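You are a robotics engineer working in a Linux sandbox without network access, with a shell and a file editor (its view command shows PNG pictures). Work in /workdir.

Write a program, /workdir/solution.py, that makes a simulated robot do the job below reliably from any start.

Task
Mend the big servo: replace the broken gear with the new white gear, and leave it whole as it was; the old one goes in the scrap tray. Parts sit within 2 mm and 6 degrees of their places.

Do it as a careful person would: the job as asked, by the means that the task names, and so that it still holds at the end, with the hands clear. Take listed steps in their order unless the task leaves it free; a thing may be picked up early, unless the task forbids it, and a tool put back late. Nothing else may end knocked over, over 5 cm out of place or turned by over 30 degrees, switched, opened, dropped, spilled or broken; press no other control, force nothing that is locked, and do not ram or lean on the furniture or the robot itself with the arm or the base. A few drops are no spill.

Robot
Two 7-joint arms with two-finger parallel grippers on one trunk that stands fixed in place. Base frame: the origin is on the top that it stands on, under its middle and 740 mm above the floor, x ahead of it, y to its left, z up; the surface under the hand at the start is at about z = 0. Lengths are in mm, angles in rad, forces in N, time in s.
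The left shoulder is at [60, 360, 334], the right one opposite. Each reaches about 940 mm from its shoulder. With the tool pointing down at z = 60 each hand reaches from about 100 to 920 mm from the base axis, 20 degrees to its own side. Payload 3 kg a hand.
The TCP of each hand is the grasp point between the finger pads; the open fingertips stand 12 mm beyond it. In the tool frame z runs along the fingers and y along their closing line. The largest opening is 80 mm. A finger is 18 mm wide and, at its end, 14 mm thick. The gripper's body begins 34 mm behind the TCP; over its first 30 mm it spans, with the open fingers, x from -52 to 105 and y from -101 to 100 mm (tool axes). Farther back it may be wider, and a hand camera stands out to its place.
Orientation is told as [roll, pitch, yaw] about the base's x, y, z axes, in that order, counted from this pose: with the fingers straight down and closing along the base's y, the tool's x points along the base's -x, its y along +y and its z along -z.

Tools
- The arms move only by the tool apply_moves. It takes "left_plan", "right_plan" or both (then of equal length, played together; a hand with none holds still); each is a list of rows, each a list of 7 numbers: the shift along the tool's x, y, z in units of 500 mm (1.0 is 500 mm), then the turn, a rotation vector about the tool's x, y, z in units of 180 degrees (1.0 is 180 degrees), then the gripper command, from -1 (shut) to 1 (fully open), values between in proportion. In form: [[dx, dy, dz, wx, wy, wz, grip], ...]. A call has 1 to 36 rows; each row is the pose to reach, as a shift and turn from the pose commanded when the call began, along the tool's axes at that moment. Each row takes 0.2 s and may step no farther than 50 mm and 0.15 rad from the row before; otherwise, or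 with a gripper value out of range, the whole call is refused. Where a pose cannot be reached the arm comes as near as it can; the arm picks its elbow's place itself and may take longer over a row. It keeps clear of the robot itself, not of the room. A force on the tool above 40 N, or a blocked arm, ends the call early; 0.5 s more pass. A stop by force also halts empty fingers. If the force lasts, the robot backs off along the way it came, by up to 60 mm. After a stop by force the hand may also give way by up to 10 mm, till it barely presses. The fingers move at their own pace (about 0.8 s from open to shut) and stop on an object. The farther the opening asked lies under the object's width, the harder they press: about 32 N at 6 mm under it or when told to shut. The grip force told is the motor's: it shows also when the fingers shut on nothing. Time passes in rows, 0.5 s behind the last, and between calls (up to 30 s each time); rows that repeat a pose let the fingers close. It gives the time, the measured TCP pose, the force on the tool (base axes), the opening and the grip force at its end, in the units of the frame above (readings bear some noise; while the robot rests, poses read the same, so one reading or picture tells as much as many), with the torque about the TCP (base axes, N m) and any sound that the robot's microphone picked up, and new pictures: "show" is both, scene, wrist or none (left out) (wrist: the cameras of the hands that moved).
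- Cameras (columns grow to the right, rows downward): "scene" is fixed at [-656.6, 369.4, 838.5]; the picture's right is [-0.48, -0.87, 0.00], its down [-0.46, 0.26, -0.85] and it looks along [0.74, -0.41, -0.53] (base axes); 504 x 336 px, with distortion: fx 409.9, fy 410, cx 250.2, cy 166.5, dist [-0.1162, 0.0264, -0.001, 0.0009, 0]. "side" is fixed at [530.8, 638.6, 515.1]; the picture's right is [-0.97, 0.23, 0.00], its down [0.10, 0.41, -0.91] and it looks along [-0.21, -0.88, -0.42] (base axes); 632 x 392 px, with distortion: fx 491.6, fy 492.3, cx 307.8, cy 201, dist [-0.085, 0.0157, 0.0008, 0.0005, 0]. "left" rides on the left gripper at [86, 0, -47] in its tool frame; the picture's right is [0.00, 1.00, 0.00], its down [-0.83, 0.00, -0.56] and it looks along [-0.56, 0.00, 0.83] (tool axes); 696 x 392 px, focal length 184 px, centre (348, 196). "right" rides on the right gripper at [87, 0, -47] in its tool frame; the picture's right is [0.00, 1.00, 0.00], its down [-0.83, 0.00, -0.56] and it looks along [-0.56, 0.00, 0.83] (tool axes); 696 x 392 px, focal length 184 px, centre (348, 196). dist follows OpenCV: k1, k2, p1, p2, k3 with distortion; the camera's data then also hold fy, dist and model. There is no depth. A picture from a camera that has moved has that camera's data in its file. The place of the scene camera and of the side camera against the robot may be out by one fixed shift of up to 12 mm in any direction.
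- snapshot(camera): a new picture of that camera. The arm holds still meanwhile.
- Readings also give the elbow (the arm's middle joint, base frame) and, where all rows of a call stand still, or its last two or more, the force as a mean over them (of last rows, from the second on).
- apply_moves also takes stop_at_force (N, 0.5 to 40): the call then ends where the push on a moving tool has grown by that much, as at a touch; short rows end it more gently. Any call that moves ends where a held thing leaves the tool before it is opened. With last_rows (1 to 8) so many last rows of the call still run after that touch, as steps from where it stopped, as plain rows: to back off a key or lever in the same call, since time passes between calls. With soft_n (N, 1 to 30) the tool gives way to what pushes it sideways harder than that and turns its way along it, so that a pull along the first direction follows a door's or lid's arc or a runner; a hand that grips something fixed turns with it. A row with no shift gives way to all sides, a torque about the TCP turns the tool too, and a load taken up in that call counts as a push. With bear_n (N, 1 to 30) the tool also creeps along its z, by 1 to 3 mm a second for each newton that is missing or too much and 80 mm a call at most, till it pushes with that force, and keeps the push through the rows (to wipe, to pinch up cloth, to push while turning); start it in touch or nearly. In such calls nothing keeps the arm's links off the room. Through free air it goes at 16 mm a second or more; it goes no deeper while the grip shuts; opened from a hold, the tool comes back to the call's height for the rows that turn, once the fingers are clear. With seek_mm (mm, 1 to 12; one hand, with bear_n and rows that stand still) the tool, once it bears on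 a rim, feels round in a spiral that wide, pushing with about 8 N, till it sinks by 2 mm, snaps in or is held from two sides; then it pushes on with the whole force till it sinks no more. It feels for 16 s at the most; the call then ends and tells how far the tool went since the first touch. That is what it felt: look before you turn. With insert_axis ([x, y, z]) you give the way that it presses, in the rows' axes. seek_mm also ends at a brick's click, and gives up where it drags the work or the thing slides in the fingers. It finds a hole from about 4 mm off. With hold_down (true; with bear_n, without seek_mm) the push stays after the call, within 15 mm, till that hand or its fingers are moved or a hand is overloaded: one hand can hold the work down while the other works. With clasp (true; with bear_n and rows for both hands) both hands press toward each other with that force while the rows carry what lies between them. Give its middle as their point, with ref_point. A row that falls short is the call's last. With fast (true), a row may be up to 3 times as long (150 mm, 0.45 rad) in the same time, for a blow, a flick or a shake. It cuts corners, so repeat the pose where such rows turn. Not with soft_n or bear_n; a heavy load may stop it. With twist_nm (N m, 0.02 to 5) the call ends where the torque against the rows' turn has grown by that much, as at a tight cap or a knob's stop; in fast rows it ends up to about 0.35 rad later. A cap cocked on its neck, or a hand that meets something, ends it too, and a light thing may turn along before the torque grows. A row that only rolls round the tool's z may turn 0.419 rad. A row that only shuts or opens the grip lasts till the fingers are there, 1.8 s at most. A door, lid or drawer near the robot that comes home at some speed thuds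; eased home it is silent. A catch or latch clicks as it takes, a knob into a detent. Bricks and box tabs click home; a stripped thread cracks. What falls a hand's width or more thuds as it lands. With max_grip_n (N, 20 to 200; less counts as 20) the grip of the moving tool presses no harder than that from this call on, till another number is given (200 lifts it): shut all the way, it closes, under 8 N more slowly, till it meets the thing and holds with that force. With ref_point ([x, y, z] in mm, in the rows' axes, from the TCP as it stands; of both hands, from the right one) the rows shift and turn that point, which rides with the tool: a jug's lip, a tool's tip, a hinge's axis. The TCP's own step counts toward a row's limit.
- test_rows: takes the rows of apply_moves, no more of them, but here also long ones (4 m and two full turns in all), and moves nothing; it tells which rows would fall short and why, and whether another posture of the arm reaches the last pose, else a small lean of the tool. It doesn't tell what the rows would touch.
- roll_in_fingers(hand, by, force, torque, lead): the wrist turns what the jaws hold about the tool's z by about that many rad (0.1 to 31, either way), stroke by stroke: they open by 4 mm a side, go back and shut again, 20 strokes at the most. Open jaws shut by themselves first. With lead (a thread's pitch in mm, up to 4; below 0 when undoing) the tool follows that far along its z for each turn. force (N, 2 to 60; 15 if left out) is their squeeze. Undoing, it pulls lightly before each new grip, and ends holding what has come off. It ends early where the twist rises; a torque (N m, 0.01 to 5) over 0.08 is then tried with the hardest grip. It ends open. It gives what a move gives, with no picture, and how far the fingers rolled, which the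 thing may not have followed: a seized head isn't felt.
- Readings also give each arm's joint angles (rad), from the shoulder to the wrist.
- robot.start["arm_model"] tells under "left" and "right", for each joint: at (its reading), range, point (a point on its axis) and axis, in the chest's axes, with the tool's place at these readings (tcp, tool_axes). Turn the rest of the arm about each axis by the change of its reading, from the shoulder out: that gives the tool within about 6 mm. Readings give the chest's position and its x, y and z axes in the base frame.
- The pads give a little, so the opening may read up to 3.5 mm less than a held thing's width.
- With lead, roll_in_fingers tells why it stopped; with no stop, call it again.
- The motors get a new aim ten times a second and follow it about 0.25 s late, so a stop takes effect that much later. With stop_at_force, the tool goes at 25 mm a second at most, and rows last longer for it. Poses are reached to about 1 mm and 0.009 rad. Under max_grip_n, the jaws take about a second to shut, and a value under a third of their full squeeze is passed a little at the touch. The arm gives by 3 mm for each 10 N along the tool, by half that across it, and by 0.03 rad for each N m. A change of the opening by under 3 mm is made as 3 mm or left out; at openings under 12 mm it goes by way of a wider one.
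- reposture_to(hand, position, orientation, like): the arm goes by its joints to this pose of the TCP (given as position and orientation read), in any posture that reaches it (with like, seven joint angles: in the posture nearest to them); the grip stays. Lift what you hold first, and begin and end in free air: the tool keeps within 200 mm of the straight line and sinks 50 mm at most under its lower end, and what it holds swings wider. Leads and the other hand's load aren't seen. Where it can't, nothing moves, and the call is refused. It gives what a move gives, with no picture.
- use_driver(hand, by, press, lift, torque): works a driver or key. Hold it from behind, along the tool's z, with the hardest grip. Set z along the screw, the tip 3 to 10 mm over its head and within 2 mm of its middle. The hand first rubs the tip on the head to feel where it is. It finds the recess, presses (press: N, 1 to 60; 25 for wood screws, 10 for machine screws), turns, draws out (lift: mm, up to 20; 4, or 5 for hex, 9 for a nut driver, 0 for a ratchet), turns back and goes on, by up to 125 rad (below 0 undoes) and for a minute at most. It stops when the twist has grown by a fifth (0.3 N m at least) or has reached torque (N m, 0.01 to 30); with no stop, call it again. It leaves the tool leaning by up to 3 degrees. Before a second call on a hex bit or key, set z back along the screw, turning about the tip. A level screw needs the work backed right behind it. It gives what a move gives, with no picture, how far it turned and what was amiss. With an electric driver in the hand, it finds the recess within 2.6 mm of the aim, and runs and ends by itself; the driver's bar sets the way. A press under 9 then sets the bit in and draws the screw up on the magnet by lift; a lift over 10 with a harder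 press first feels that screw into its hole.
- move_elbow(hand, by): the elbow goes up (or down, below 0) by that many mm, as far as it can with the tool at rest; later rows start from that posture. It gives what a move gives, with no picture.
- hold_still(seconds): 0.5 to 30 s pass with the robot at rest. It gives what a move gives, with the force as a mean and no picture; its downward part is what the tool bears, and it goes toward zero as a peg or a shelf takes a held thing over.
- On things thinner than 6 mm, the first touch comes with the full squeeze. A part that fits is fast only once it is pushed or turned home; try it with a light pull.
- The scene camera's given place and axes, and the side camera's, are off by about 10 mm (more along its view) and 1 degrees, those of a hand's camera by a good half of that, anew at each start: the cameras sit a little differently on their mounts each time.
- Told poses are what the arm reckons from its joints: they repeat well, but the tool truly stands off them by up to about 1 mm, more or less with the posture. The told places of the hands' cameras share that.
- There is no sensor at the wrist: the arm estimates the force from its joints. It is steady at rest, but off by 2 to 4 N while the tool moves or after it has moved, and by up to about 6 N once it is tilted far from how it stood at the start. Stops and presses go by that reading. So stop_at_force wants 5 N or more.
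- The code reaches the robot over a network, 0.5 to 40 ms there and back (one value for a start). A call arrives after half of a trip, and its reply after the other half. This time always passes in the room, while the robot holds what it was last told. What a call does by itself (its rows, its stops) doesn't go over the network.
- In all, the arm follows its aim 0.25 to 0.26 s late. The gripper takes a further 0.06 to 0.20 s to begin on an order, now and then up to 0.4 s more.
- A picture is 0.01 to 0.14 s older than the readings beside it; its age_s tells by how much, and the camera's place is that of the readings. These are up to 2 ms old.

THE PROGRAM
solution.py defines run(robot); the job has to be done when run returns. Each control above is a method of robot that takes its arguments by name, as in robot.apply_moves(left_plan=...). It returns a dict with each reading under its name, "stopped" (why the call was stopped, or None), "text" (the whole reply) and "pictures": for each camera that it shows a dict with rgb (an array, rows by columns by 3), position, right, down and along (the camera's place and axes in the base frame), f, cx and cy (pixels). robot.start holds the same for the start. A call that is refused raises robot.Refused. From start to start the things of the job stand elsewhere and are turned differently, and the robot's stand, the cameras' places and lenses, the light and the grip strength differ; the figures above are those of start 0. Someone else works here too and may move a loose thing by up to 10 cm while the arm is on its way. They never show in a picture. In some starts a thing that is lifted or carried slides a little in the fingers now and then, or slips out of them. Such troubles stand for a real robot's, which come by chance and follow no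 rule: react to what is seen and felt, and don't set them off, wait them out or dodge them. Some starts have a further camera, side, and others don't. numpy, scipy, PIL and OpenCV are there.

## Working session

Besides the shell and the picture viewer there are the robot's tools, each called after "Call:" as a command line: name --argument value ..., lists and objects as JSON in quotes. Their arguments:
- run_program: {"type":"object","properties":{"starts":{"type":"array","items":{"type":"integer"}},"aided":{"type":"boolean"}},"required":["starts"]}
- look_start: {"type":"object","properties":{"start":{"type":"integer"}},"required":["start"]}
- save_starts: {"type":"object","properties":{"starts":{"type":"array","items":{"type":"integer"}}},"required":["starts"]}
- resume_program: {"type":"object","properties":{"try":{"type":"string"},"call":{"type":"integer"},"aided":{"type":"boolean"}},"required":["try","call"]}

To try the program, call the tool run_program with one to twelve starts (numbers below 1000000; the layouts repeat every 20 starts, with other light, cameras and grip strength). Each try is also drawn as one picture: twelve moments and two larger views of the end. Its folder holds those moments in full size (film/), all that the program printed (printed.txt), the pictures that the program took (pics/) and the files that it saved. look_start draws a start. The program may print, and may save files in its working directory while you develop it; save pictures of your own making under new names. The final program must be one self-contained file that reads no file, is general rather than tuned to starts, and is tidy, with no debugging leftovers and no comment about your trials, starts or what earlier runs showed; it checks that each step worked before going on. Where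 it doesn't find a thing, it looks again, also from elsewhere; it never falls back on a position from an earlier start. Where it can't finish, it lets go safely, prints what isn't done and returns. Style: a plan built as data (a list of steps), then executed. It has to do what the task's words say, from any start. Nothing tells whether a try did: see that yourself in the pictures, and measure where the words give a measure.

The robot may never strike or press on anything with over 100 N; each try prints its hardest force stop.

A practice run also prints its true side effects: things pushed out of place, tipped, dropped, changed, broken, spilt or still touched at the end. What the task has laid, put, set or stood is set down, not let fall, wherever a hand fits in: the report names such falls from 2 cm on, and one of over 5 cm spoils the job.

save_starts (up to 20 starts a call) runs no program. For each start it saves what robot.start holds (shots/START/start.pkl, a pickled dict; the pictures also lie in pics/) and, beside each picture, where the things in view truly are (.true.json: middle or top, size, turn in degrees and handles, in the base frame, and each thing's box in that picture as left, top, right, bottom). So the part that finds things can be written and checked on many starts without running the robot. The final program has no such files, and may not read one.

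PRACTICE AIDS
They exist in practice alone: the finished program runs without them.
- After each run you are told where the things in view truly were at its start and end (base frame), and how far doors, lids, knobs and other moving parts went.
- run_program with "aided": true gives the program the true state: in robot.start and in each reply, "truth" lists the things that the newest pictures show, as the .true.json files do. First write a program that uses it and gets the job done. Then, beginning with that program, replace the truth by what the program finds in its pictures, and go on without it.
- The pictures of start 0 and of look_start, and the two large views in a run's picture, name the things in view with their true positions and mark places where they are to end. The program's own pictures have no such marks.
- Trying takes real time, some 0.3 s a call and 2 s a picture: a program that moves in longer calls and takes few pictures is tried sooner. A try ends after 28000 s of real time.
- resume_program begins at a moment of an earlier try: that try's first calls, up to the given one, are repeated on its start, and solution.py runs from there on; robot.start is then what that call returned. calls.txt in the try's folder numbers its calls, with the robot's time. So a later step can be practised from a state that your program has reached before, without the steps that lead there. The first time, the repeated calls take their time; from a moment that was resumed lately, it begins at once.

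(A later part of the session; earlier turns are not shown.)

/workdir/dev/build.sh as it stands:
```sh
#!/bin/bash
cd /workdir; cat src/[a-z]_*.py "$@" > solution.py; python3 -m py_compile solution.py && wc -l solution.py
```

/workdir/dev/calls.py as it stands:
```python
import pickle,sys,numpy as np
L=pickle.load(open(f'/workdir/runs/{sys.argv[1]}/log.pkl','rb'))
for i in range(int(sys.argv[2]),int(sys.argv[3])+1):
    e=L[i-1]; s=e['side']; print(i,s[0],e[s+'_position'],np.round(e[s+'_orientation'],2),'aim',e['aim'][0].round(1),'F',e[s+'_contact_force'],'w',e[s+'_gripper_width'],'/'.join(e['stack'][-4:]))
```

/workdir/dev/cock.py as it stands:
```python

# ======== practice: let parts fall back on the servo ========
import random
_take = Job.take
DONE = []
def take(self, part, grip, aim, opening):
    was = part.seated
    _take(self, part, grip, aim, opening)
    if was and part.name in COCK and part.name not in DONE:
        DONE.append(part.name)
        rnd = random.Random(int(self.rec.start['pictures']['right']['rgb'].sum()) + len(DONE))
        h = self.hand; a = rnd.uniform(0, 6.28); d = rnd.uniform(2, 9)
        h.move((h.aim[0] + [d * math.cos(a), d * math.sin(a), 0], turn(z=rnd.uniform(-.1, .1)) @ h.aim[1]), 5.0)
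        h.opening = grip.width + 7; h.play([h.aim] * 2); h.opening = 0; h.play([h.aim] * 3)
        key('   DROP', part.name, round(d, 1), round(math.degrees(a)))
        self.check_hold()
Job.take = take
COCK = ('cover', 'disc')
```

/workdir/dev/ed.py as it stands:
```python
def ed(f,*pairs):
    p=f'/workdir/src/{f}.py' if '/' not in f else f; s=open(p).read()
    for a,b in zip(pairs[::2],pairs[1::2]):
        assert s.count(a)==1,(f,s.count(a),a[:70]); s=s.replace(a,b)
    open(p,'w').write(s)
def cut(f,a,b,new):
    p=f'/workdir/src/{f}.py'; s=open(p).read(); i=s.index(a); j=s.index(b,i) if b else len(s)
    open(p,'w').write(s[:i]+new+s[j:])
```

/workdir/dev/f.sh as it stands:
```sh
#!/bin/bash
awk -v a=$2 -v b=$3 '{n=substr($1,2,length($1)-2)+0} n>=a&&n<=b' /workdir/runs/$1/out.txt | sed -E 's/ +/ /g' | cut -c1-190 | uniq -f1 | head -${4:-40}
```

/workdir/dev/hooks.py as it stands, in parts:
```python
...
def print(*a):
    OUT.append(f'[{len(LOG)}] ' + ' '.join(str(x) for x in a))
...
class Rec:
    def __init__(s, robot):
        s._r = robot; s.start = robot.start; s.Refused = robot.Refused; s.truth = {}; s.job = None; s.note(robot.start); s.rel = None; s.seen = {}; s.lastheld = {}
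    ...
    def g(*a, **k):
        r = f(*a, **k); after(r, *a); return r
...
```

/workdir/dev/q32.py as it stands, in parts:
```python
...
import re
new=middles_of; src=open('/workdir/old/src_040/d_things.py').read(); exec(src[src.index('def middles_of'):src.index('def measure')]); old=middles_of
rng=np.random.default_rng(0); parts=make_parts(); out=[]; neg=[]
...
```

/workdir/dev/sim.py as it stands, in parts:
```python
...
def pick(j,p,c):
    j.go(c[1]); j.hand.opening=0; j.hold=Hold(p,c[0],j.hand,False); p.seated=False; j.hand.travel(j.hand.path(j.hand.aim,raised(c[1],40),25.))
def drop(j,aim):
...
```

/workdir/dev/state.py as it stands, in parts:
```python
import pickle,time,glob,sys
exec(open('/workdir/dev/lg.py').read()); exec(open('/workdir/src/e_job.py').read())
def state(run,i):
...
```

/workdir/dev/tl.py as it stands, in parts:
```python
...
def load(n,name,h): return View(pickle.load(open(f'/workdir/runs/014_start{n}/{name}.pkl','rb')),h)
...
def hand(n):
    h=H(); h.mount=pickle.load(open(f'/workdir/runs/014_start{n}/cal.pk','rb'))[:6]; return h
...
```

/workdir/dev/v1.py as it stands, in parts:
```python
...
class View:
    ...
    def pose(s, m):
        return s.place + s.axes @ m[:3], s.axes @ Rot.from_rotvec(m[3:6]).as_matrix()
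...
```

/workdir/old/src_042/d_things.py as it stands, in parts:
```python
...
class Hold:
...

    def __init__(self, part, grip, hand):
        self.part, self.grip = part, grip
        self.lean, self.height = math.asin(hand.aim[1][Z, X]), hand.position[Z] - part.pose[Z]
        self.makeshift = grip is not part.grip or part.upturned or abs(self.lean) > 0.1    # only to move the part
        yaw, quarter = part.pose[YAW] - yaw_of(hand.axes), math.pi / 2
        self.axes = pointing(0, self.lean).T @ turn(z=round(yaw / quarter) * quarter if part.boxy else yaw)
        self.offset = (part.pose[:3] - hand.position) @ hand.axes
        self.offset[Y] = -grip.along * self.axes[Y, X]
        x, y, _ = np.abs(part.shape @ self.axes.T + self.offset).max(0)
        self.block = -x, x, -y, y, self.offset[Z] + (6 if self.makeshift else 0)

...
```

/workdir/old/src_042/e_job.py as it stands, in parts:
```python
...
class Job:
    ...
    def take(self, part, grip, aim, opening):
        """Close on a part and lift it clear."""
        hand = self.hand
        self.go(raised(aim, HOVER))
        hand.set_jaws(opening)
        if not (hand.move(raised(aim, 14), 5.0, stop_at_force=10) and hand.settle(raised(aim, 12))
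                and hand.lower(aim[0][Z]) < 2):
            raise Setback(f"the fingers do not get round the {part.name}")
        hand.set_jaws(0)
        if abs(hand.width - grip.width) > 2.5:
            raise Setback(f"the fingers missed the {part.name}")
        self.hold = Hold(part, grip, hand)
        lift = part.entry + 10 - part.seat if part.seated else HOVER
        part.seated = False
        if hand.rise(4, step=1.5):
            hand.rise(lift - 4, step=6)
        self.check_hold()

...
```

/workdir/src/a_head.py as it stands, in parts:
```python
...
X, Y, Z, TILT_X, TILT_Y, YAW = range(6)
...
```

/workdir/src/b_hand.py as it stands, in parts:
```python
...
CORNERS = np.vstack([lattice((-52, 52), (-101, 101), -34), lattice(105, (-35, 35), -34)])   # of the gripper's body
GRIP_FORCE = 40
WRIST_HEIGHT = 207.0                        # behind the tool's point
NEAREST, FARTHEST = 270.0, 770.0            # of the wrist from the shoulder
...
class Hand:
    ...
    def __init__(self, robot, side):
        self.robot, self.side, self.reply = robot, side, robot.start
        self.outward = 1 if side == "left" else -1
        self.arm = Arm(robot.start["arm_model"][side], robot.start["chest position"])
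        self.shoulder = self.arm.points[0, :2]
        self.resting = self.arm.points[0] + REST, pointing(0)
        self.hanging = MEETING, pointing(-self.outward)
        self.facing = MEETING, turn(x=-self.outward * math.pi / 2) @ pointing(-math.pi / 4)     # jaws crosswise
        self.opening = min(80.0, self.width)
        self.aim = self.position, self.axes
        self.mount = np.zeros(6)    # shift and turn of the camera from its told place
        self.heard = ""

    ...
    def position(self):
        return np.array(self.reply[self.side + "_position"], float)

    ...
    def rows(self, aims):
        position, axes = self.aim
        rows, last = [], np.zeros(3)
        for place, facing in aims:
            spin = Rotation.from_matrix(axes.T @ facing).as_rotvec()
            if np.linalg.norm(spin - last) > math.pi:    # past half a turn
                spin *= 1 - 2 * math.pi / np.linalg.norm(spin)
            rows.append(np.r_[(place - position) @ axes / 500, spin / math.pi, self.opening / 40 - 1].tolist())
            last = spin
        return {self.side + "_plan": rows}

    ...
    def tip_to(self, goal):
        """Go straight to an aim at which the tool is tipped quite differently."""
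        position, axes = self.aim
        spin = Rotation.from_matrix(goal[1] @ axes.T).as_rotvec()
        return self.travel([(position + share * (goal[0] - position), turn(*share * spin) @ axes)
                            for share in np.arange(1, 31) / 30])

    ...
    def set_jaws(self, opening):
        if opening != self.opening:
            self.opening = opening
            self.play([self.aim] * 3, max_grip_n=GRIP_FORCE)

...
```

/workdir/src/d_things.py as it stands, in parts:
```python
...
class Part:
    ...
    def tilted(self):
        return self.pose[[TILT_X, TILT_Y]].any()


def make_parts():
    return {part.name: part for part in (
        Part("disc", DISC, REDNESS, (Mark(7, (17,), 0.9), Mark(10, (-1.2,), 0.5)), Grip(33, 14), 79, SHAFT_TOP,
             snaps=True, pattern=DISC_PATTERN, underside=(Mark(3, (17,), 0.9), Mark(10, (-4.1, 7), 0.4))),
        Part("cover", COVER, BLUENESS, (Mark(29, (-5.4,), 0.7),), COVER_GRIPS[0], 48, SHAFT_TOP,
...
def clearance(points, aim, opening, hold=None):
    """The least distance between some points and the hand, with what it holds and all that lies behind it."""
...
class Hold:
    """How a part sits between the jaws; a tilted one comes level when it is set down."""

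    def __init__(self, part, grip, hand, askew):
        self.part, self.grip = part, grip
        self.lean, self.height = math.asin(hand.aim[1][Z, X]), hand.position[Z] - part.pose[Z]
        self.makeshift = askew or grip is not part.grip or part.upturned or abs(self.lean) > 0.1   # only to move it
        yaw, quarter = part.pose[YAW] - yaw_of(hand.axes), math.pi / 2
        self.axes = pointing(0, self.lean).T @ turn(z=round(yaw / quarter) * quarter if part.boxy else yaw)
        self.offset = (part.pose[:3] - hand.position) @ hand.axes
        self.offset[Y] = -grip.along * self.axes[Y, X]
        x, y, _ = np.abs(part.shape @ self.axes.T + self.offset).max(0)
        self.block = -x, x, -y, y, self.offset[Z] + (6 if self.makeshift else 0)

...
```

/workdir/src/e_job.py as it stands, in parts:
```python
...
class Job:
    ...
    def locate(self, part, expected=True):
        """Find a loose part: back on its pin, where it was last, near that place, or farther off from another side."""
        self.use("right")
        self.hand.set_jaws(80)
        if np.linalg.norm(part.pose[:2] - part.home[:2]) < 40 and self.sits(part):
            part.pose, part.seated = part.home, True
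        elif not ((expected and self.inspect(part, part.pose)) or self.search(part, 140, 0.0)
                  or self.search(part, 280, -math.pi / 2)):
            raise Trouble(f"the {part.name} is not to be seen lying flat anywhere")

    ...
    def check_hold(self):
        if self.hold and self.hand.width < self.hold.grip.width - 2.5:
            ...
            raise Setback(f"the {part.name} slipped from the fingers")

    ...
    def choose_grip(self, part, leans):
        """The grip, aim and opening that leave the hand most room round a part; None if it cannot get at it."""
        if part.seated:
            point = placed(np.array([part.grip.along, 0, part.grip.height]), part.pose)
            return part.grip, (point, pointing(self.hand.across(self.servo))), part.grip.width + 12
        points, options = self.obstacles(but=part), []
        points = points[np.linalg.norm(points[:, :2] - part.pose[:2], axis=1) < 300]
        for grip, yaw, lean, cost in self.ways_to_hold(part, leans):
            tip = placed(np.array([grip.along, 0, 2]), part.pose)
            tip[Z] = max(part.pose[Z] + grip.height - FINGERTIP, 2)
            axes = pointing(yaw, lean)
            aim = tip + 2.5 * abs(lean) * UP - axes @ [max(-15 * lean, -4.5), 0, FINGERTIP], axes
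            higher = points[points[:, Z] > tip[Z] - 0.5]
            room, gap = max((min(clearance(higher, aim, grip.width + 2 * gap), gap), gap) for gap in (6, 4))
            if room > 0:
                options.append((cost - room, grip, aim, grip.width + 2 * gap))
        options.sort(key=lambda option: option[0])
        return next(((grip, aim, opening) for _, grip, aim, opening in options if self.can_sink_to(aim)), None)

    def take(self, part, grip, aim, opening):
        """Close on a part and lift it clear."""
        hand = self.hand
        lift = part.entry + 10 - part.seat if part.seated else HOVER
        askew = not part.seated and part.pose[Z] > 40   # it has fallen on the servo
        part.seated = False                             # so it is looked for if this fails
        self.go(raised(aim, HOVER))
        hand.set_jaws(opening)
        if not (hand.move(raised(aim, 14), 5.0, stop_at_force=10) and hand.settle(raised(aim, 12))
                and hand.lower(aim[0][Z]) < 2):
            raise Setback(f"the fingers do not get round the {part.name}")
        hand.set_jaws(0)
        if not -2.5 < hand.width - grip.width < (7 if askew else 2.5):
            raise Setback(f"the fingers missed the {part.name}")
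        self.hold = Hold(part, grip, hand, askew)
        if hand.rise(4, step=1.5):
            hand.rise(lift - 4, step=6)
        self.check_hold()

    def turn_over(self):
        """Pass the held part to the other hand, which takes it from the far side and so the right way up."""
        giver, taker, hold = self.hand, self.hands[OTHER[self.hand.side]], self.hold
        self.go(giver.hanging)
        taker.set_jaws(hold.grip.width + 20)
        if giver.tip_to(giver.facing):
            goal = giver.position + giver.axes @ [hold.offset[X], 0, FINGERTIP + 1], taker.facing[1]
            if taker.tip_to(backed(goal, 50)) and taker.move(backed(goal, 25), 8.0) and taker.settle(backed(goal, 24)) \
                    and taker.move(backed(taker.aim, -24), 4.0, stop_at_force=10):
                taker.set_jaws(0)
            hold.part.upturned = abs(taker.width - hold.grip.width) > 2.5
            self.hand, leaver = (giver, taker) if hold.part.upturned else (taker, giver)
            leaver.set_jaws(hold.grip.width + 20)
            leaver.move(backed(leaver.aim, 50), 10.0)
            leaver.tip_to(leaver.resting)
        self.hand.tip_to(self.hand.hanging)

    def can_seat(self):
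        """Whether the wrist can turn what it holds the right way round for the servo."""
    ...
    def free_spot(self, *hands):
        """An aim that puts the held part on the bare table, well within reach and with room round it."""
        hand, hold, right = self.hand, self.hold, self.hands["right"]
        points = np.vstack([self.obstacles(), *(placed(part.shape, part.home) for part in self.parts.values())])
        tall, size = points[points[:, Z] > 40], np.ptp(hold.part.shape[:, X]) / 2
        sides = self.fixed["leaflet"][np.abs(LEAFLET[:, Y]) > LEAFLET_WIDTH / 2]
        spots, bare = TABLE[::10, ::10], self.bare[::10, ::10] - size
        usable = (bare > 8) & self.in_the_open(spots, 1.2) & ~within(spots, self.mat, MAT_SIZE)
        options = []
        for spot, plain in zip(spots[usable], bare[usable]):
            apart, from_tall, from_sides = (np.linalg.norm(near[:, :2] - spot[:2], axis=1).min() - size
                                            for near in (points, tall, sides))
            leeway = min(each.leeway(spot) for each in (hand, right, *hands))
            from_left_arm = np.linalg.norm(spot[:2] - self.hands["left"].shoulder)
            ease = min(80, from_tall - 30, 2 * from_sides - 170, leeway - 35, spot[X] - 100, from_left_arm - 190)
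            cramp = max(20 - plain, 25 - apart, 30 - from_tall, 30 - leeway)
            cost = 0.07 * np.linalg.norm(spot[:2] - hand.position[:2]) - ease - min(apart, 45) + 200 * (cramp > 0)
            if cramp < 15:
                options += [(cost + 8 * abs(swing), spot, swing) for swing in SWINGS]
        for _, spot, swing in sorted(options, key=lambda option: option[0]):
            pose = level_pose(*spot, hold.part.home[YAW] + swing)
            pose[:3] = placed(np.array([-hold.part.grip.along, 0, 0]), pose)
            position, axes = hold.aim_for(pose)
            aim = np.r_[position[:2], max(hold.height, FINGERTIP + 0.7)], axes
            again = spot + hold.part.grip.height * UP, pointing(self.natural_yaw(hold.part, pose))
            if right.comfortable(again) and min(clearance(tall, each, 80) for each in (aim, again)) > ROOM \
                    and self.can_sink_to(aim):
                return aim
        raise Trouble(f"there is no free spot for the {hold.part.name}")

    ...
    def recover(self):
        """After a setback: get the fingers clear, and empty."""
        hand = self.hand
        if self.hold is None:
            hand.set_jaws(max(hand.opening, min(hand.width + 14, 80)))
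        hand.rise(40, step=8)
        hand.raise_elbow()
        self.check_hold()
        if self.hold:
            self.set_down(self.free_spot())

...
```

```bash
cd /workdir; cat > /tmp/p3.py <<'E'
exec(open('dev/ed.py').read())
ed('e_job',
'''        askew = not part.seated and part.pose[Z] > 40   # it has fallen on the servo
        part.seated = False                             # so it is looked for if this fails
''','''        part.seated = False     # so it is looked for if this fails
''',
'(7 if askew else 2.5)','(9 if part.askew else 2.5)',
'Hold(part, grip, hand, askew)','Hold(part, grip, hand)',
'''            room, gap = max((min(clearance(higher, aim, grip.width + 2 * gap), gap), gap) for gap in (6, 4))
''','''            room, gap = max((min(clearance(higher, aim, grip.width + 2 * gap), gap), gap)
                            for gap in (16 if part.askew else 6, 4))
''')
ed('d_things',
'''    def __init__(self, part, grip, hand, askew):
''','''    def __init__(self, part, grip, hand):
''',
'''        self.lean, self.height = math.asin(hand.aim[1][Z, X]), hand.position[Z] - part.pose[Z]
        self.makeshift = askew or grip is not part.grip or part.upturned or abs(self.lean) > 0.1   # only to move it
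''','''        self.lean, self.height = math.asin(hand.aim[1][Z, X]), hand.position[Z] - part.pose[Z] + 7 * part.askew
        self.makeshift = grip is not part.grip or part.upturned or part.askew or abs(self.lean) > 0.1   # to move it
''',
'''        return self.pose[[TILT_X, TILT_Y]].any()
''','''        return self.pose[[TILT_X, TILT_Y]].any()

    @property
    def askew(self):
        """Whether it has fallen on the servo, where it may lie tipped."""
        return self.pose[Z] > 40 and (self.pose != self.home).any()
''')
E
python3 /tmp/p3.py; sed -i 's/Hold(p,c\[0\],j.hand,False)/Hold(p,c[0],j.hand)/' dev/sim.py; sed -i "s/^COCK = .*/COCK = ('cover',)/" dev/cock.py; dev/build.sh dev/hooks.py dev/cock.py; awk 'length>120' src/*.py; dev/f.sh 043_start241 251 346 | grep -E 'setback|inspect|took|lower|STOP' | cut -c1-120 | head -12;  dev/f.sh 043_start245 204 306 | grep -E 'setback|inspect|took|lower|STOP' | cut -c1-120 | head -14; dev/f.sh 043_start244 168 178 | cut -c1-150
```

```text
1459 solution.py
[251] setback: the cover slipped from the fingers
[261] inspect cover False guess (257.5 31.4 0.0 | 0 0 95.3) true (256 23 51 | 29 -118)
[267] inspect cover True (262.9 20.2 60.4 | 0 0 64.4) true (256 23 51 | 29 -118)
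[286] lower left -0.7 [278.5 54.2 84. ] [-0.3 0.7 1.1]
[289] took cover right w 32.9 [39.9 -0. 27.8]
[294] lower left 9.2 [120. 163.3 37.5] [0.3 2.1 3.2]
[294] setback: something is in the way of the cover
[303] lower left 9.1 [ 499.6 -316.8 37.4] [0.9 0.4 1.8]
[303] setback: something is in the way of the cover
[310] lower left 9.1 [ 359.9 -337.5 37.4] [ 1.3 -0.3 1. ]
[310] setback: something is in the way of the cover
[204] lower left 3.2 [270.6 0.3 87.8] [-2.5 2.8 1.2]
[204] setback: the fingers do not get round the cover
[214] inspect cover True (267.5 -17.2 61.0 | 0 0 78.5) true (260 -18 43 | 29 -104)
[230] lower left 2.2 [2.701e+02 2.000e-01 8.740e+01] [-3.2 0.1 2.3]
[230] setback: the fingers do not get round the cover
[239] inspect cover True (267.5 -16.8 59.6 | 0 0 78.1) true (260 -18 44 | 29 -104)
[250] lower left 3.2 [2.70e+02 1.00e-01 8.71e+01] [-3.7 3.6 1.6]
[250] setback: the fingers do not get round the cover
[260] inspect cover True (267.7 -16.9 60.2 | 0 0 78.6) true (260 -18 44 | 29 -104)
[278] lower left 1.4 [269.6 0.9 86. ] [-2.6 2.7 2.1]
[281] took cover right w 32.7 [18.3 -0. 27.3]
[283] STOP 6 (right hand): the force on the tool changed by as much as was asked [300.3, -139.3, 41.5] take_off/fetch/se
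[283] setback: something is in the way of the cover
[286] STOP 6 (right hand): the force on the tool changed by as much as was asked [341.3, -119.0, 40.7] recover/set_down/
[168] took disc right w 32.9 [-0.1 0. 14.2]
[173] >> heard: thud
[173] STOP stopped in row 14 (right hand): the held thing left the tool [304.7, -0.2, 219.8] take_off/fetch/turn_over/tip_to/travel/play
[177] SLID servo disc [-216.3 196.3 31.4 30. ] -> [-284.7 31.6 30.6 30. ] tilt 90 tcp [439.6, -240.4, 49.5] w 0.0 take_off/fetch/set_down/go/travel/pl
[177] setback: the disc slipped from the fingers
```

```bash
cd /workdir; cat > /tmp/p4.py <<'E'
exec(open('dev/ed.py').read())
ed('d_things','7 * part.askew','10 * part.askew')
ed('e_job','''        self.hand.tip_to(self.hand.hanging)
''','''        self.hand.tip_to(self.hand.hanging)
        self.check_hold()
''')
E
python3 /tmp/p4.py; dev/build.sh dev/hooks.py dev/cock.py; awk 'length>120' src/*.py
```

```text
1460 solution.py
```

Call:
run_program --starts '[240,241,243,245,248,249]' --aided true

```text
start 240: the program ran to its end; ended at 793 s after 823 calls; force stops 0; side effects: none; picture: runs/044_start240/film.png
truly, at the start (base frame, mm): white gear middle [265.0, 83.0, 11.0], turned -77.0 degrees; gear cover middle [253.0, -50.0, 63.0], turned -90.0 degrees; servo disc middle [253.0, -67.0, 84.0], turned -90.0 degrees; scrap tray top [108.0, -111.0, 4.0], turned 113.0 degrees; servo leaflet middle [563.0, -43.0, 133.0], turned -73.0 degrees
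truly, at the end (base frame, mm): white gear middle [253.0, -67.0, 58.0], turned -62.0 degrees; gear cover middle [253.0, -50.0, 63.0], turned -90.0 degrees; servo disc middle [253.0, -67.0, 84.0], turned -90.0 degrees; scrap tray top [111.0, -91.0, 4.0], turned 115.0 degrees; number six rib middle [487.0, 383.0, 18.0], turned -180.0 degrees; number three rib middle [454.0, 376.0, 18.0], turned 180.0 degrees
calls 631 cpu 19 setbacks 4 | [631] The servo is mended.

start 241: the program ran to its end; ended at 677 s after 715 calls; force stops 0; side effects: none; picture: runs/044_start241/film.png
truly, at the start (base frame, mm): white gear middle [263.0, 184.0, 11.0], turned -80.0 degrees; gear cover middle [253.0, 50.0, 63.0], turned -90.0 degrees; servo disc middle [253.0, 33.0, 84.0], turned -90.0 degrees; scrap tray top [256.0, -77.0, 4.0], turned 177.0 degrees; number six rib middle [487.0, 483.0, 18.0], turned -180.0 degrees; number three rib middle [454.0, 476.0, 18.0], turned 180.0 degrees; servo leaflet middle [539.0, 26.0, 133.0], turned -98.0 degrees; number eight rib middle [421.0, 487.0, 18.0], turned -180.0 degrees; number one rib middle [388.0, 471.0, 18.0], turned 180.0 degrees; number five rib middle [355.0, 480.0, 18.0], turned -180.0 degrees; number nine rib middle [322.0, 489.0, 18.0], turned -180.0 degrees; number two rib middle [289.0, 474.0, 18.0], turned -180.0 degrees; number seven rib middle [256.0, 485.0, 18.0], turned -180.0 degrees
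truly, at the end (base frame, mm): white gear middle [253.0, 33.0, 58.0], turned -28.0 degrees; gear cover middle [253.0, 50.0, 63.0], turned -90.0 degrees; servo disc middle [253.0, 33.0, 84.0], turned -90.0 degrees; broken gear middle [256.0, -69.0, 9.0], turned -88.0 degrees; scrap tray top [256.0, -77.0, 4.0], turned 177.0 degrees
calls 558 cpu 16 setbacks 2 | [558] The servo is mended.

start 243: the program ran to its end; ended at 639 s after 662 calls; force stops 0; side effects: none; picture: runs/044_start243/film.png
truly, at the start (base frame, mm): white gear middle [258.0, 193.0, 11.0], turned -97.0 degrees; gear cover middle [253.0, 50.0, 63.0], turned -90.0 degrees; servo disc middle [253.0, 33.0, 84.0], turned -90.0 degrees; scrap tray top [229.0, -176.0, 4.0], turned -102.0 degrees; servo leaflet middle [535.0, 104.0, 133.0], turned -81.0 degrees; number three rib middle [454.0, 476.0, 18.0], turned 180.0 degrees; number six rib middle [487.0, 483.0, 18.0], turned -180.0 degrees; number one rib middle [388.0, 471.0, 18.0], turned 180.0 degrees; number eight rib middle [421.0, 487.0, 18.0], turned -180.0 degrees; scrap tray middle [229.0, -176.0, 10.0], turned -102.0 degrees; number five rib middle [355.0, 480.0, 18.0], turned -180.0 degrees; number nine rib middle [322.0, 489.0, 18.0], turned -180.0 degrees
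truly, at the end (base frame, mm): white gear middle [253.0, 33.0, 58.0], turned -36.0 degrees; gear cover middle [253.0, 50.0, 63.0], turned -90.0 degrees; servo disc middle [253.0, 33.0, 84.0], turned -90.0 degrees; broken gear middle [229.0, -176.0, 9.0], turned 164.0 degrees; scrap tray top [229.0, -176.0, 4.0], turned -102.0 degrees
calls 523 cpu 15 setbacks 1 | [523] The servo is mended.

start 245: the program ran to its end; ended at 2202 s after 2429 calls; force stops 0; side effects: none; picture: runs/044_start245/film.png
truly, at the start (base frame, mm): white gear middle [228.0, 162.0, 11.0], turned -97.0 degrees; gear cover middle [253.0, 0.0, 63.0], turned -90.0 degrees; servo disc middle [253.0, -17.0, 84.0], turned -90.0 degrees; scrap tray top [173.0, -208.0, 4.0], turned -80.0 degrees; servo leaflet middle [531.0, -56.0, 133.0], turned -104.0 degrees; number six rib middle [487.0, 433.0, 18.0], turned -180.0 degrees; scrap tray middle [173.0, -208.0, 10.0], turned -80.0 degrees; number three rib middle [454.0, 426.0, 18.0], turned -180.0 degrees
truly, at the end (base frame, mm): black gear middle [253.0, 2.0, 53.0], turned -90.0 degrees; white gear middle [228.0, 162.0, 11.0], turned -97.0 degrees; brass gear middle [253.0, 2.0, 63.0], turned -91.0 degrees; output gear middle [253.0, -17.0, 74.0], turned -88.0 degrees; ball bearing middle [253.0, -17.0, 70.0], turned -89.0 degrees; gear cover middle [183.0, -79.0, 16.0], turned -97.0 degrees; servo disc middle [341.0, -175.0, 5.0], turned -62.0 degrees; scrap tray top [173.0, -208.0, 4.0], turned -80.0 degrees; number six rib middle [487.0, 433.0, 18.0], turned -180.0 degrees
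calls 1363 cpu 237 setbacks 6 |  setbacks. Not done: take the cover off; take the output gear off; take the brass gear off; put the broken gear in the tray; put the white gear on; put the brass gear back; put the output gear back; put the cover back; put the disc back; see that the broken gear is still in the tray; clear the hands

start 248: the program ran to its end; ended at 661 s after 788 calls; force stops 0; side effects: none; picture: runs/044_start248/film.png
truly, at the start (base frame, mm): white gear middle [217.0, 238.0, 15.0], turned -92.0 degrees; gear cover middle [253.0, 50.0, 63.0], turned -90.0 degrees; servo disc middle [253.0, 33.0, 84.0], turned -90.0 degrees; scrap tray top [268.0, -113.0, 4.0], turned -163.0 degrees; servo leaflet middle [556.0, -49.0, 133.0], turned -87.0 degrees; scrap tray middle [268.0, -113.0, 10.0], turned -163.0 degrees; number six rib middle [487.0, 483.0, 18.0], turned -180.0 degrees; number three rib middle [454.0, 476.0, 18.0], turned -180.0 degrees; number eight rib middle [421.0, 487.0, 18.0], turned -180.0 degrees; number one rib middle [388.0, 472.0, 18.0], turned -180.0 degrees; number five rib middle [355.0, 481.0, 18.0], turned -180.0 degrees
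truly, at the end (base frame, mm): black gear middle [253.0, 52.0, 53.0], turned -89.0 degrees; white gear middle [217.0, 238.0, 15.0], turned -92.0 degrees; brass gear middle [253.0, 52.0, 63.0], turned -89.0 degrees; output gear middle [253.0, 33.0, 74.0], turned -90.0 degrees; ball bearing middle [253.0, 33.0, 70.0], turned -88.0 degrees; gear cover middle [151.0, 89.0, 15.0], turned -150.0 degrees; servo disc middle [360.0, -80.0, 5.0], turned -90.0 degrees; scrap tray top [268.0, -113.0, 4.0], turned -163.0 degrees
calls 461 cpu 70 setbacks 1 |  anywhere. Not done: take the cover off; take the output gear off; take the brass gear off; put the broken gear in the tray; put the white gear on; put the brass gear back; put the output gear back; put the cover back; put the disc back; see that the broken gear is still in the tray; clear the hands

start 249: the program ran to its end; ended at 176 s after 214 calls; force stops 0; side effects: none; picture: runs/044_start249/film.png
truly, at the start (base frame, mm): white gear middle [255.0, 143.0, 15.0], turned -65.0 degrees; gear cover middle [203.0, 0.0, 63.0], turned -90.0 degrees; servo disc middle [203.0, -17.0, 84.0], turned -90.0 degrees; scrap tray top [148.0, -212.0, 4.0], turned -78.0 degrees; servo leaflet middle [460.0, -32.0, 133.0], turned -96.0 degrees; scrap tray middle [148.0, -212.0, 10.0], turned -78.0 degrees
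truly, at the end (base frame, mm): white gear middle [255.0, 143.0, 15.0], turned -65.0 degrees; output gear middle [202.0, -17.0, 74.0], turned -88.0 degrees; gear cover middle [182.0, -1.0, 68.0], turned -67.0 degrees; servo disc middle [281.0, -99.0, 5.0], turned 178.0 degrees; broken gear middle [203.0, -17.0, 58.0], turned -87.0 degrees; scrap tray top [148.0, -212.0, 4.0], turned -78.0 degrees; scrap tray middle [148.0, -212.0, 10.0], turned -78.0 degrees; servo leaflet middle [460.0, -32.0, 133.0], turned -96.0 degrees
calls 146 cpu 9 setbacks 2 | m -1 to 1. Not done: take the cover off; take the output gear off; take the brass gear off; put the broken gear in the tray; put the white gear on; put the brass gear back; put the output gear back; put the cover back; put the disc back; see that the broken gear is still in the tray; clear the hands
```

```bash
cd /workdir; cat > dev/g.sh <<'E'
#!/bin/bash
# dev/g.sh RUN first n : main events
grep -E 'STOP|setback|Stopped|Error|>> [^h]|DROP|Search|inspect|took|lower left [3-9]' /workdir/runs/$1/out.txt | awk -v a=$2 '{n=substr($1,2,length($1)-2)+0} n>=a' | sed -E 's/ +/ /g; s/\(the readings are from after the stop\)//' | cut -c1-${4:-125} | head -${3:-16}
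E
chmod +x dev/g.sh; for s in 245 248 249; do echo == $s; dev/g.sh 044_start$s 100 18; done; echo; dev/g.sh 044_start245 0 300 | grep -E 'setback|Search'; tail -12 runs/044_start249/out.txt | cut -c1-200
```

```text
== 245
[103] inspect cover False guess (248.7 -11.1 0.0 | 0 0 94.4) true (181 -96 0 | 90 -97)
[111] inspect cover False guess (294.2 141.5 8.0 | 0 0 94.4) true (181 -96 0 | 90 -97)
[117] inspect cover False guess (285.8 -9.6 32.0 | 0 0 94.4) true (181 -96 0 | 90 -97)
[127] inspect cover False guess (271.9 -61.6 24.0 | 0 0 94.4) true (181 -96 0 | 90 -97)
[135] inspect cover False guess (264.0 -5.9 48.0 | 0 0 94.4) true (181 -96 0 | 90 -97)
[143] inspect cover False guess (264.3 102.6 8.0 | 0 0 94.4) true (181 -96 0 | 90 -97)
[157] inspect cover False guess (186.4 -40.8 0.0 | 0 0 94.4) true (181 -96 0 | 90 -97)
[169] inspect cover False guess (201.3 -73.4 0.0 | 0 0 94.4) true (181 -96 0 | 90 -97)
[177] inspect cover False guess (259.9 -48.9 0.0 | 0 0 94.4) true (181 -96 0 | 90 -97)
[183] inspect cover False guess (263.8 196.8 8.0 | 0 0 94.4) true (181 -96 0 | 90 -97)
[192] inspect cover False guess (264.9 210.8 8.0 | 0 0 94.4) true (181 -96 0 | 90 -97)
[197] >> Search cover 140 False
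[215] inspect cover False guess (274.9 39.8 0.0 | 0 0 94.4) true (181 -96 0 | 90 -97)
[221] inspect cover False guess (241.8 42.8 0.0 | 0 0 94.4) true (181 -96 0 | 90 -97)
[229] inspect cover False guess (264.3 102.7 8.0 | 0 0 94.4) true (181 -96 0 | 90 -97)
[241] inspect cover False guess (35.5 45.6 8.0 | 0 0 94.4) true (181 -96 0 | 90 -97)
[261] inspect cover False guess (350.5 206.9 0.0 | 0 0 94.4) true (181 -96 0 | 90 -97)
[274] inspect cover False guess (200.6 -41.5 0.0 | 0 0 94.4) true (181 -96 0 | 90 -97)
== 248
[101] inspect cover False guess (247.0 37.7 0.0 | 0 0 88.1) true (133 82 0 | 180 -151)
[107] inspect cover False guess (196.8 42.4 64.0 | 0 0 88.1) true (133 82 0 | 180 -151)
[113] inspect cover False guess (234.1 42.8 64.0 | 0 0 88.1) true (133 82 0 | 180 -151)
[119] inspect cover False guess (132.9 67.1 8.0 | 0 0 88.1) true (133 82 0 | 180 -151)
[125] inspect cover False guess (194.9 78.4 0.0 | 0 0 88.1) true (133 82 0 | 180 -151)
[131] inspect cover False guess (197.9 80.0 64.0 | 0 0 88.1) true (133 82 0 | 180 -151)
[139] inspect cover False guess (296.2 245.1 8.0 | 0 0 88.1) true (133 82 0 | 180 -151)
[145] inspect cover False guess (222.1 83.7 0.0 | 0 0 88.1) true (133 82 0 | 180 -151)
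[151] inspect cover False guess (142.5 80.4 0.0 | 0 0 88.1) true (133 82 0 | 180 -151)
[157] inspect cover False guess (311.0 191.2 8.0 | 0 0 88.1) true (133 82 0 | 180 -151)
[171] inspect cover False guess (130.1 80.5 0.0 | 0 0 88.1) true (133 82 0 | 180 -151)
[177] inspect cover False guess (125.1 38.6 0.0 | 0 0 88.1) true (133 82 0 | 180 -151)
[189] inspect cover False guess (266.1 -3.0 8.0 | 0 0 88.1) true (133 82 0 | 180 -151)
[195] inspect cover False guess (311.5 245.3 8.0 | 0 0 88.1) true (133 82 0 | 180 -151)
[202] inspect cover False guess (282.4 -6.7 0.0 | 0 0 88.1) true (133 82 0 | 180 -151)
[209] >> Search cover 140 False
[219] inspect cover False guess (135.1 72.3 0.0 | 0 0 88.1) true (133 82 0 | 180 -151)
[231] inspect cover False guess (288.4 258.4 0.0 | 0 0 88.1) true (133 82 0 | 180 -151)
== 249
[106] inspect cover False guess (200.9 -16.3 0.0 | 0 0 94.7) true (193 -12 43 | 30 -84)
[116] inspect cover True (185.4 -9.8 64.1 | 0 0 98.0) true (193 -12 43 | 30 -84)
[131] setback: the fingers missed the cover
[145] inspect cover True (176.1 -14.0 55.6 | 0 0 -28.7) true (189 -17 28 | 53 -67)
[146] Error part, grip, aim, opening)
[146] Stopped: 1.3850000000000002 is not a number from -1 to 1. Not done: take the cover off; take the output gear off; take 

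[93] setback: the cover slipped from the fingers
[197] >> Search cover 140 False
[393] setback: the right hand was stopped on its way
[491] setback: the right hand was stopped on its way
[587] >> Search cover 140 False
[783] setback: the right hand was stopped on its way
[881] >> Search cover 140 False
[1063] setback: the right hand was stopped on its way
[1164] >> Search cover 140 False
[1355] setback: the right hand was stopped on its way
[1355] Stopped: too many setbacks. Not done: take the cover off; take the output gear off; take the brass gear off; put the b
    self.reply = self.robot.apply_moves(**self.rows(aims), **limits)
                 ~~~~~~~~~~~~~~~~~~~~~~^^^^^^^^^^^^^^^^^^^^^^^^^^^^^
  File "solution.py", line 1363, in call
    r = getattr(s._r, name)(**kw)
           ~~~~~~~~~~~~^^
Refused: 1.3850000000000002 is not a number from -1 to 1

[146] Stopped: 1.3850000000000002 is not a number from -1 to 1. Not done: take the cover off; take the output gear off; take the brass gear off; put the broken gear in the tray; put the white gear on;
```

```bash
cd /workdir; grep -B3 'stopped on its way' runs/044_start245/out.txt | sed -E 's/ +/ /g' | cut -c1-170 | head -12; python3 dev/calls.py 044_start245 390 394; python3 dev/calls.py 044_start245 489 492;  python3 - <<'E'
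import pickle,numpy as np
np.set_printoptions(precision=1,suppress=True,linewidth=200)
L=pickle.load(open(f'runs/044_start245/log.pkl','rb'))
for i in (391,392,489,490):
    e=L[i]
    print(i,e['right_position'],np.array(e['right_orientation']),e['right_elbow'],np.array(e['right_joint angles']),e['left_position'],e['left_elbow'])
E
```

```text
[385] test 16 (row 6: the arm would meet the robot's body
[385] test 16 (row 6: the arm would meet the robot's body
[393] >> right hand out of reach, approached as far as the arm can: row 5 (row 5: the arm would meet the robot's body; short by 15.0 mm and 0.0 rad)
[393] setback: the right hand was stopped on its way
--
[477] inspect cover False guess (259.8 -48.6 0.0 | 0 0 94.4) true (181 -96 0 | 90 -97)
[483] inspect cover False guess (256.7 165.5 0.0 | 0 0 94.4) true (181 -96 0 | 90 -97)
[491] STOP ped in row 2 (left hand): the arm was blocked (arm near the other arm) [237.6, 286.0, 77.0] take_off/fetch/locate/search/inspect/look_down/go/travel/play
[491] setback: the right hand was stopped on its way
--
[775] test 16 (row 6: the arm would meet the robot's body
[775] test 16 (row 6: the arm would meet the robot's body
390 r [172.0, 124.2, 102.7] [ 0.   0.2 -2.6] aim [171.9 124.4 103. ] F [-0.3, -0.5, -0.7] w 79.8 look_down/go/travel/raise_elbow
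391 r [171.9, 124.0, 102.6] [ 0.   0.2 -2.6] aim [171.9 124.4 103. ] F [1.2, 0.0, -1.1] w 79.8 look_down/go/travel/raise_elbow
392 r [172.0, 124.0, 102.7] [ 0.   0.2 -2.6] aim [171.9 124.4 103. ] F [1.1, 0.2, -0.2] w 79.8 look_down/go/travel/raise_elbow
393 r [90.6, 169.7, 103.1] [ 0.   0.2 -2.6] aim [171.9 124.4 103. ] F [2.3, 0.9, 0.9] w 79.8 look_down/go/travel/play
394 r [91.2, 169.1, 143.2] [ 0.   0.2 -2.6] aim [ 90.6 169.7 103.1] F [0.8, -1.0, 1.4] w 79.8 recover/rise/move/play
489 r [237.4, 286.0, 76.9] [0.   0.   2.15] aim [388.5 185.9 103. ] F [-0.1, 0.8, -0.3] w 79.8 look_down/go/travel/play
490 r [237.4, 286.0, 76.9] [0.   0.   2.15] aim [237.8 286.4  77. ] F [-0.1, 0.8, -0.3] w 79.8 search/inspect/look_down/look
491 r [237.6, 286.0, 77.0] [0.   0.   2.15] aim [237.8 286.4  77. ] F [0.1, 0.7, -0.2] w 79.8 look_down/go/travel/play
492 r [238.1, 285.8, 117.1] [-0.    0.    2.15] aim [237.6 286.   77. ] F [0.3, 0.1, 0.4] w 79.8 recover/rise/move/play
391 [172.0, 124.0, 102.7] [ 0.   0.2 -2.6] [103.0, -205.9, 618.8] [ 1.3  0.3  0.   2.5 -0.5  0.3 -1.9] [539.6, 360.2, 453.9] [59.0, 368.0, 661.0]
392 [90.6, 169.7, 103.1] [ 0.   0.2 -2.6] [82.9, -182.1, 607.0] [ 1.4  0.3  0.1  2.3 -0.5  0.4 -1.7] [539.6, 360.2, 453.9] [59.0, 368.0, 661.0]
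489 [237.4, 286.0, 76.9] [0.  0.  2.1] [120.9, -98.0, 520.0] [ 1.4  0.7 -0.1  1.7  0.1  0.7 -0.9] [539.5, 360.4, 453.8] [59.0, 368.0, 661.0]
490 [237.6, 286.0, 77.0] [0.  0.  2.1] [121.0, -99.2, 520.1] [ 1.4  0.7 -0.1  1.7  0.1  0.7 -0.9] [539.6, 360.4, 453.8] [59.0, 368.0, 661.0]
```

```bash
cd /workdir; cat > /tmp/p5.py <<'E'
exec(open('dev/ed.py').read())
ed('b_hand','''        if opening != self.opening:
            self.opening = opening
''','''        opening = min(opening, WIDEST)
        if opening != self.opening:
            self.opening = opening
''','''GRIP_FORCE = 40
''','''WIDEST, GRIP_FORCE = 80.0, 40
''','min(80.0, self.width)','min(WIDEST, self.width)','self.opening / 40 - 1','2 * self.opening / WIDEST - 1')
s=open('src/e_job.py').read()
s=s.replace('set_jaws(80)','set_jaws(WIDEST)').replace('clearance(tall, each, 80)','clearance(tall, each, WIDEST)').replace('max(hand.opening, min(hand.width + 14, 80))','max(hand.opening, hand.width + 14)')
open('src/e_job.py','w').write(s)
E
python3 /tmp/p5.py; grep -n '\b80\b' src/*.py; dev/build.sh dev/hooks.py; awk 'length>120' src/*.py
```

```text
src/b_hand.py:7:WIDEST, GRIP_FORCE = 80.0, 40
src/d_things.py:16:TRAY = np.vstack([rounded(100, 80, 8, 20), rounded(92, 72, 6, 0)])
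src/d_things.py:17:TRAY_WALL = np.vstack([frame(100, 80, 20), frame(90, 70, 12)])
src/e_job.py:11:MOUNT_LOOKS = [(0, (65, 0, 80)), (0, (45, 45, 35)), (1.0, (70, -30, 45)), (1.0, (0, 0, 28)), (0, (0, 0, 28)),
src/e_job.py:378:            ease = min(80, from_tall - 30, 2 * from_sides - 170, leeway - 35, spot[X] - 100, from_left_arm - 190)
1443 solution.py
```

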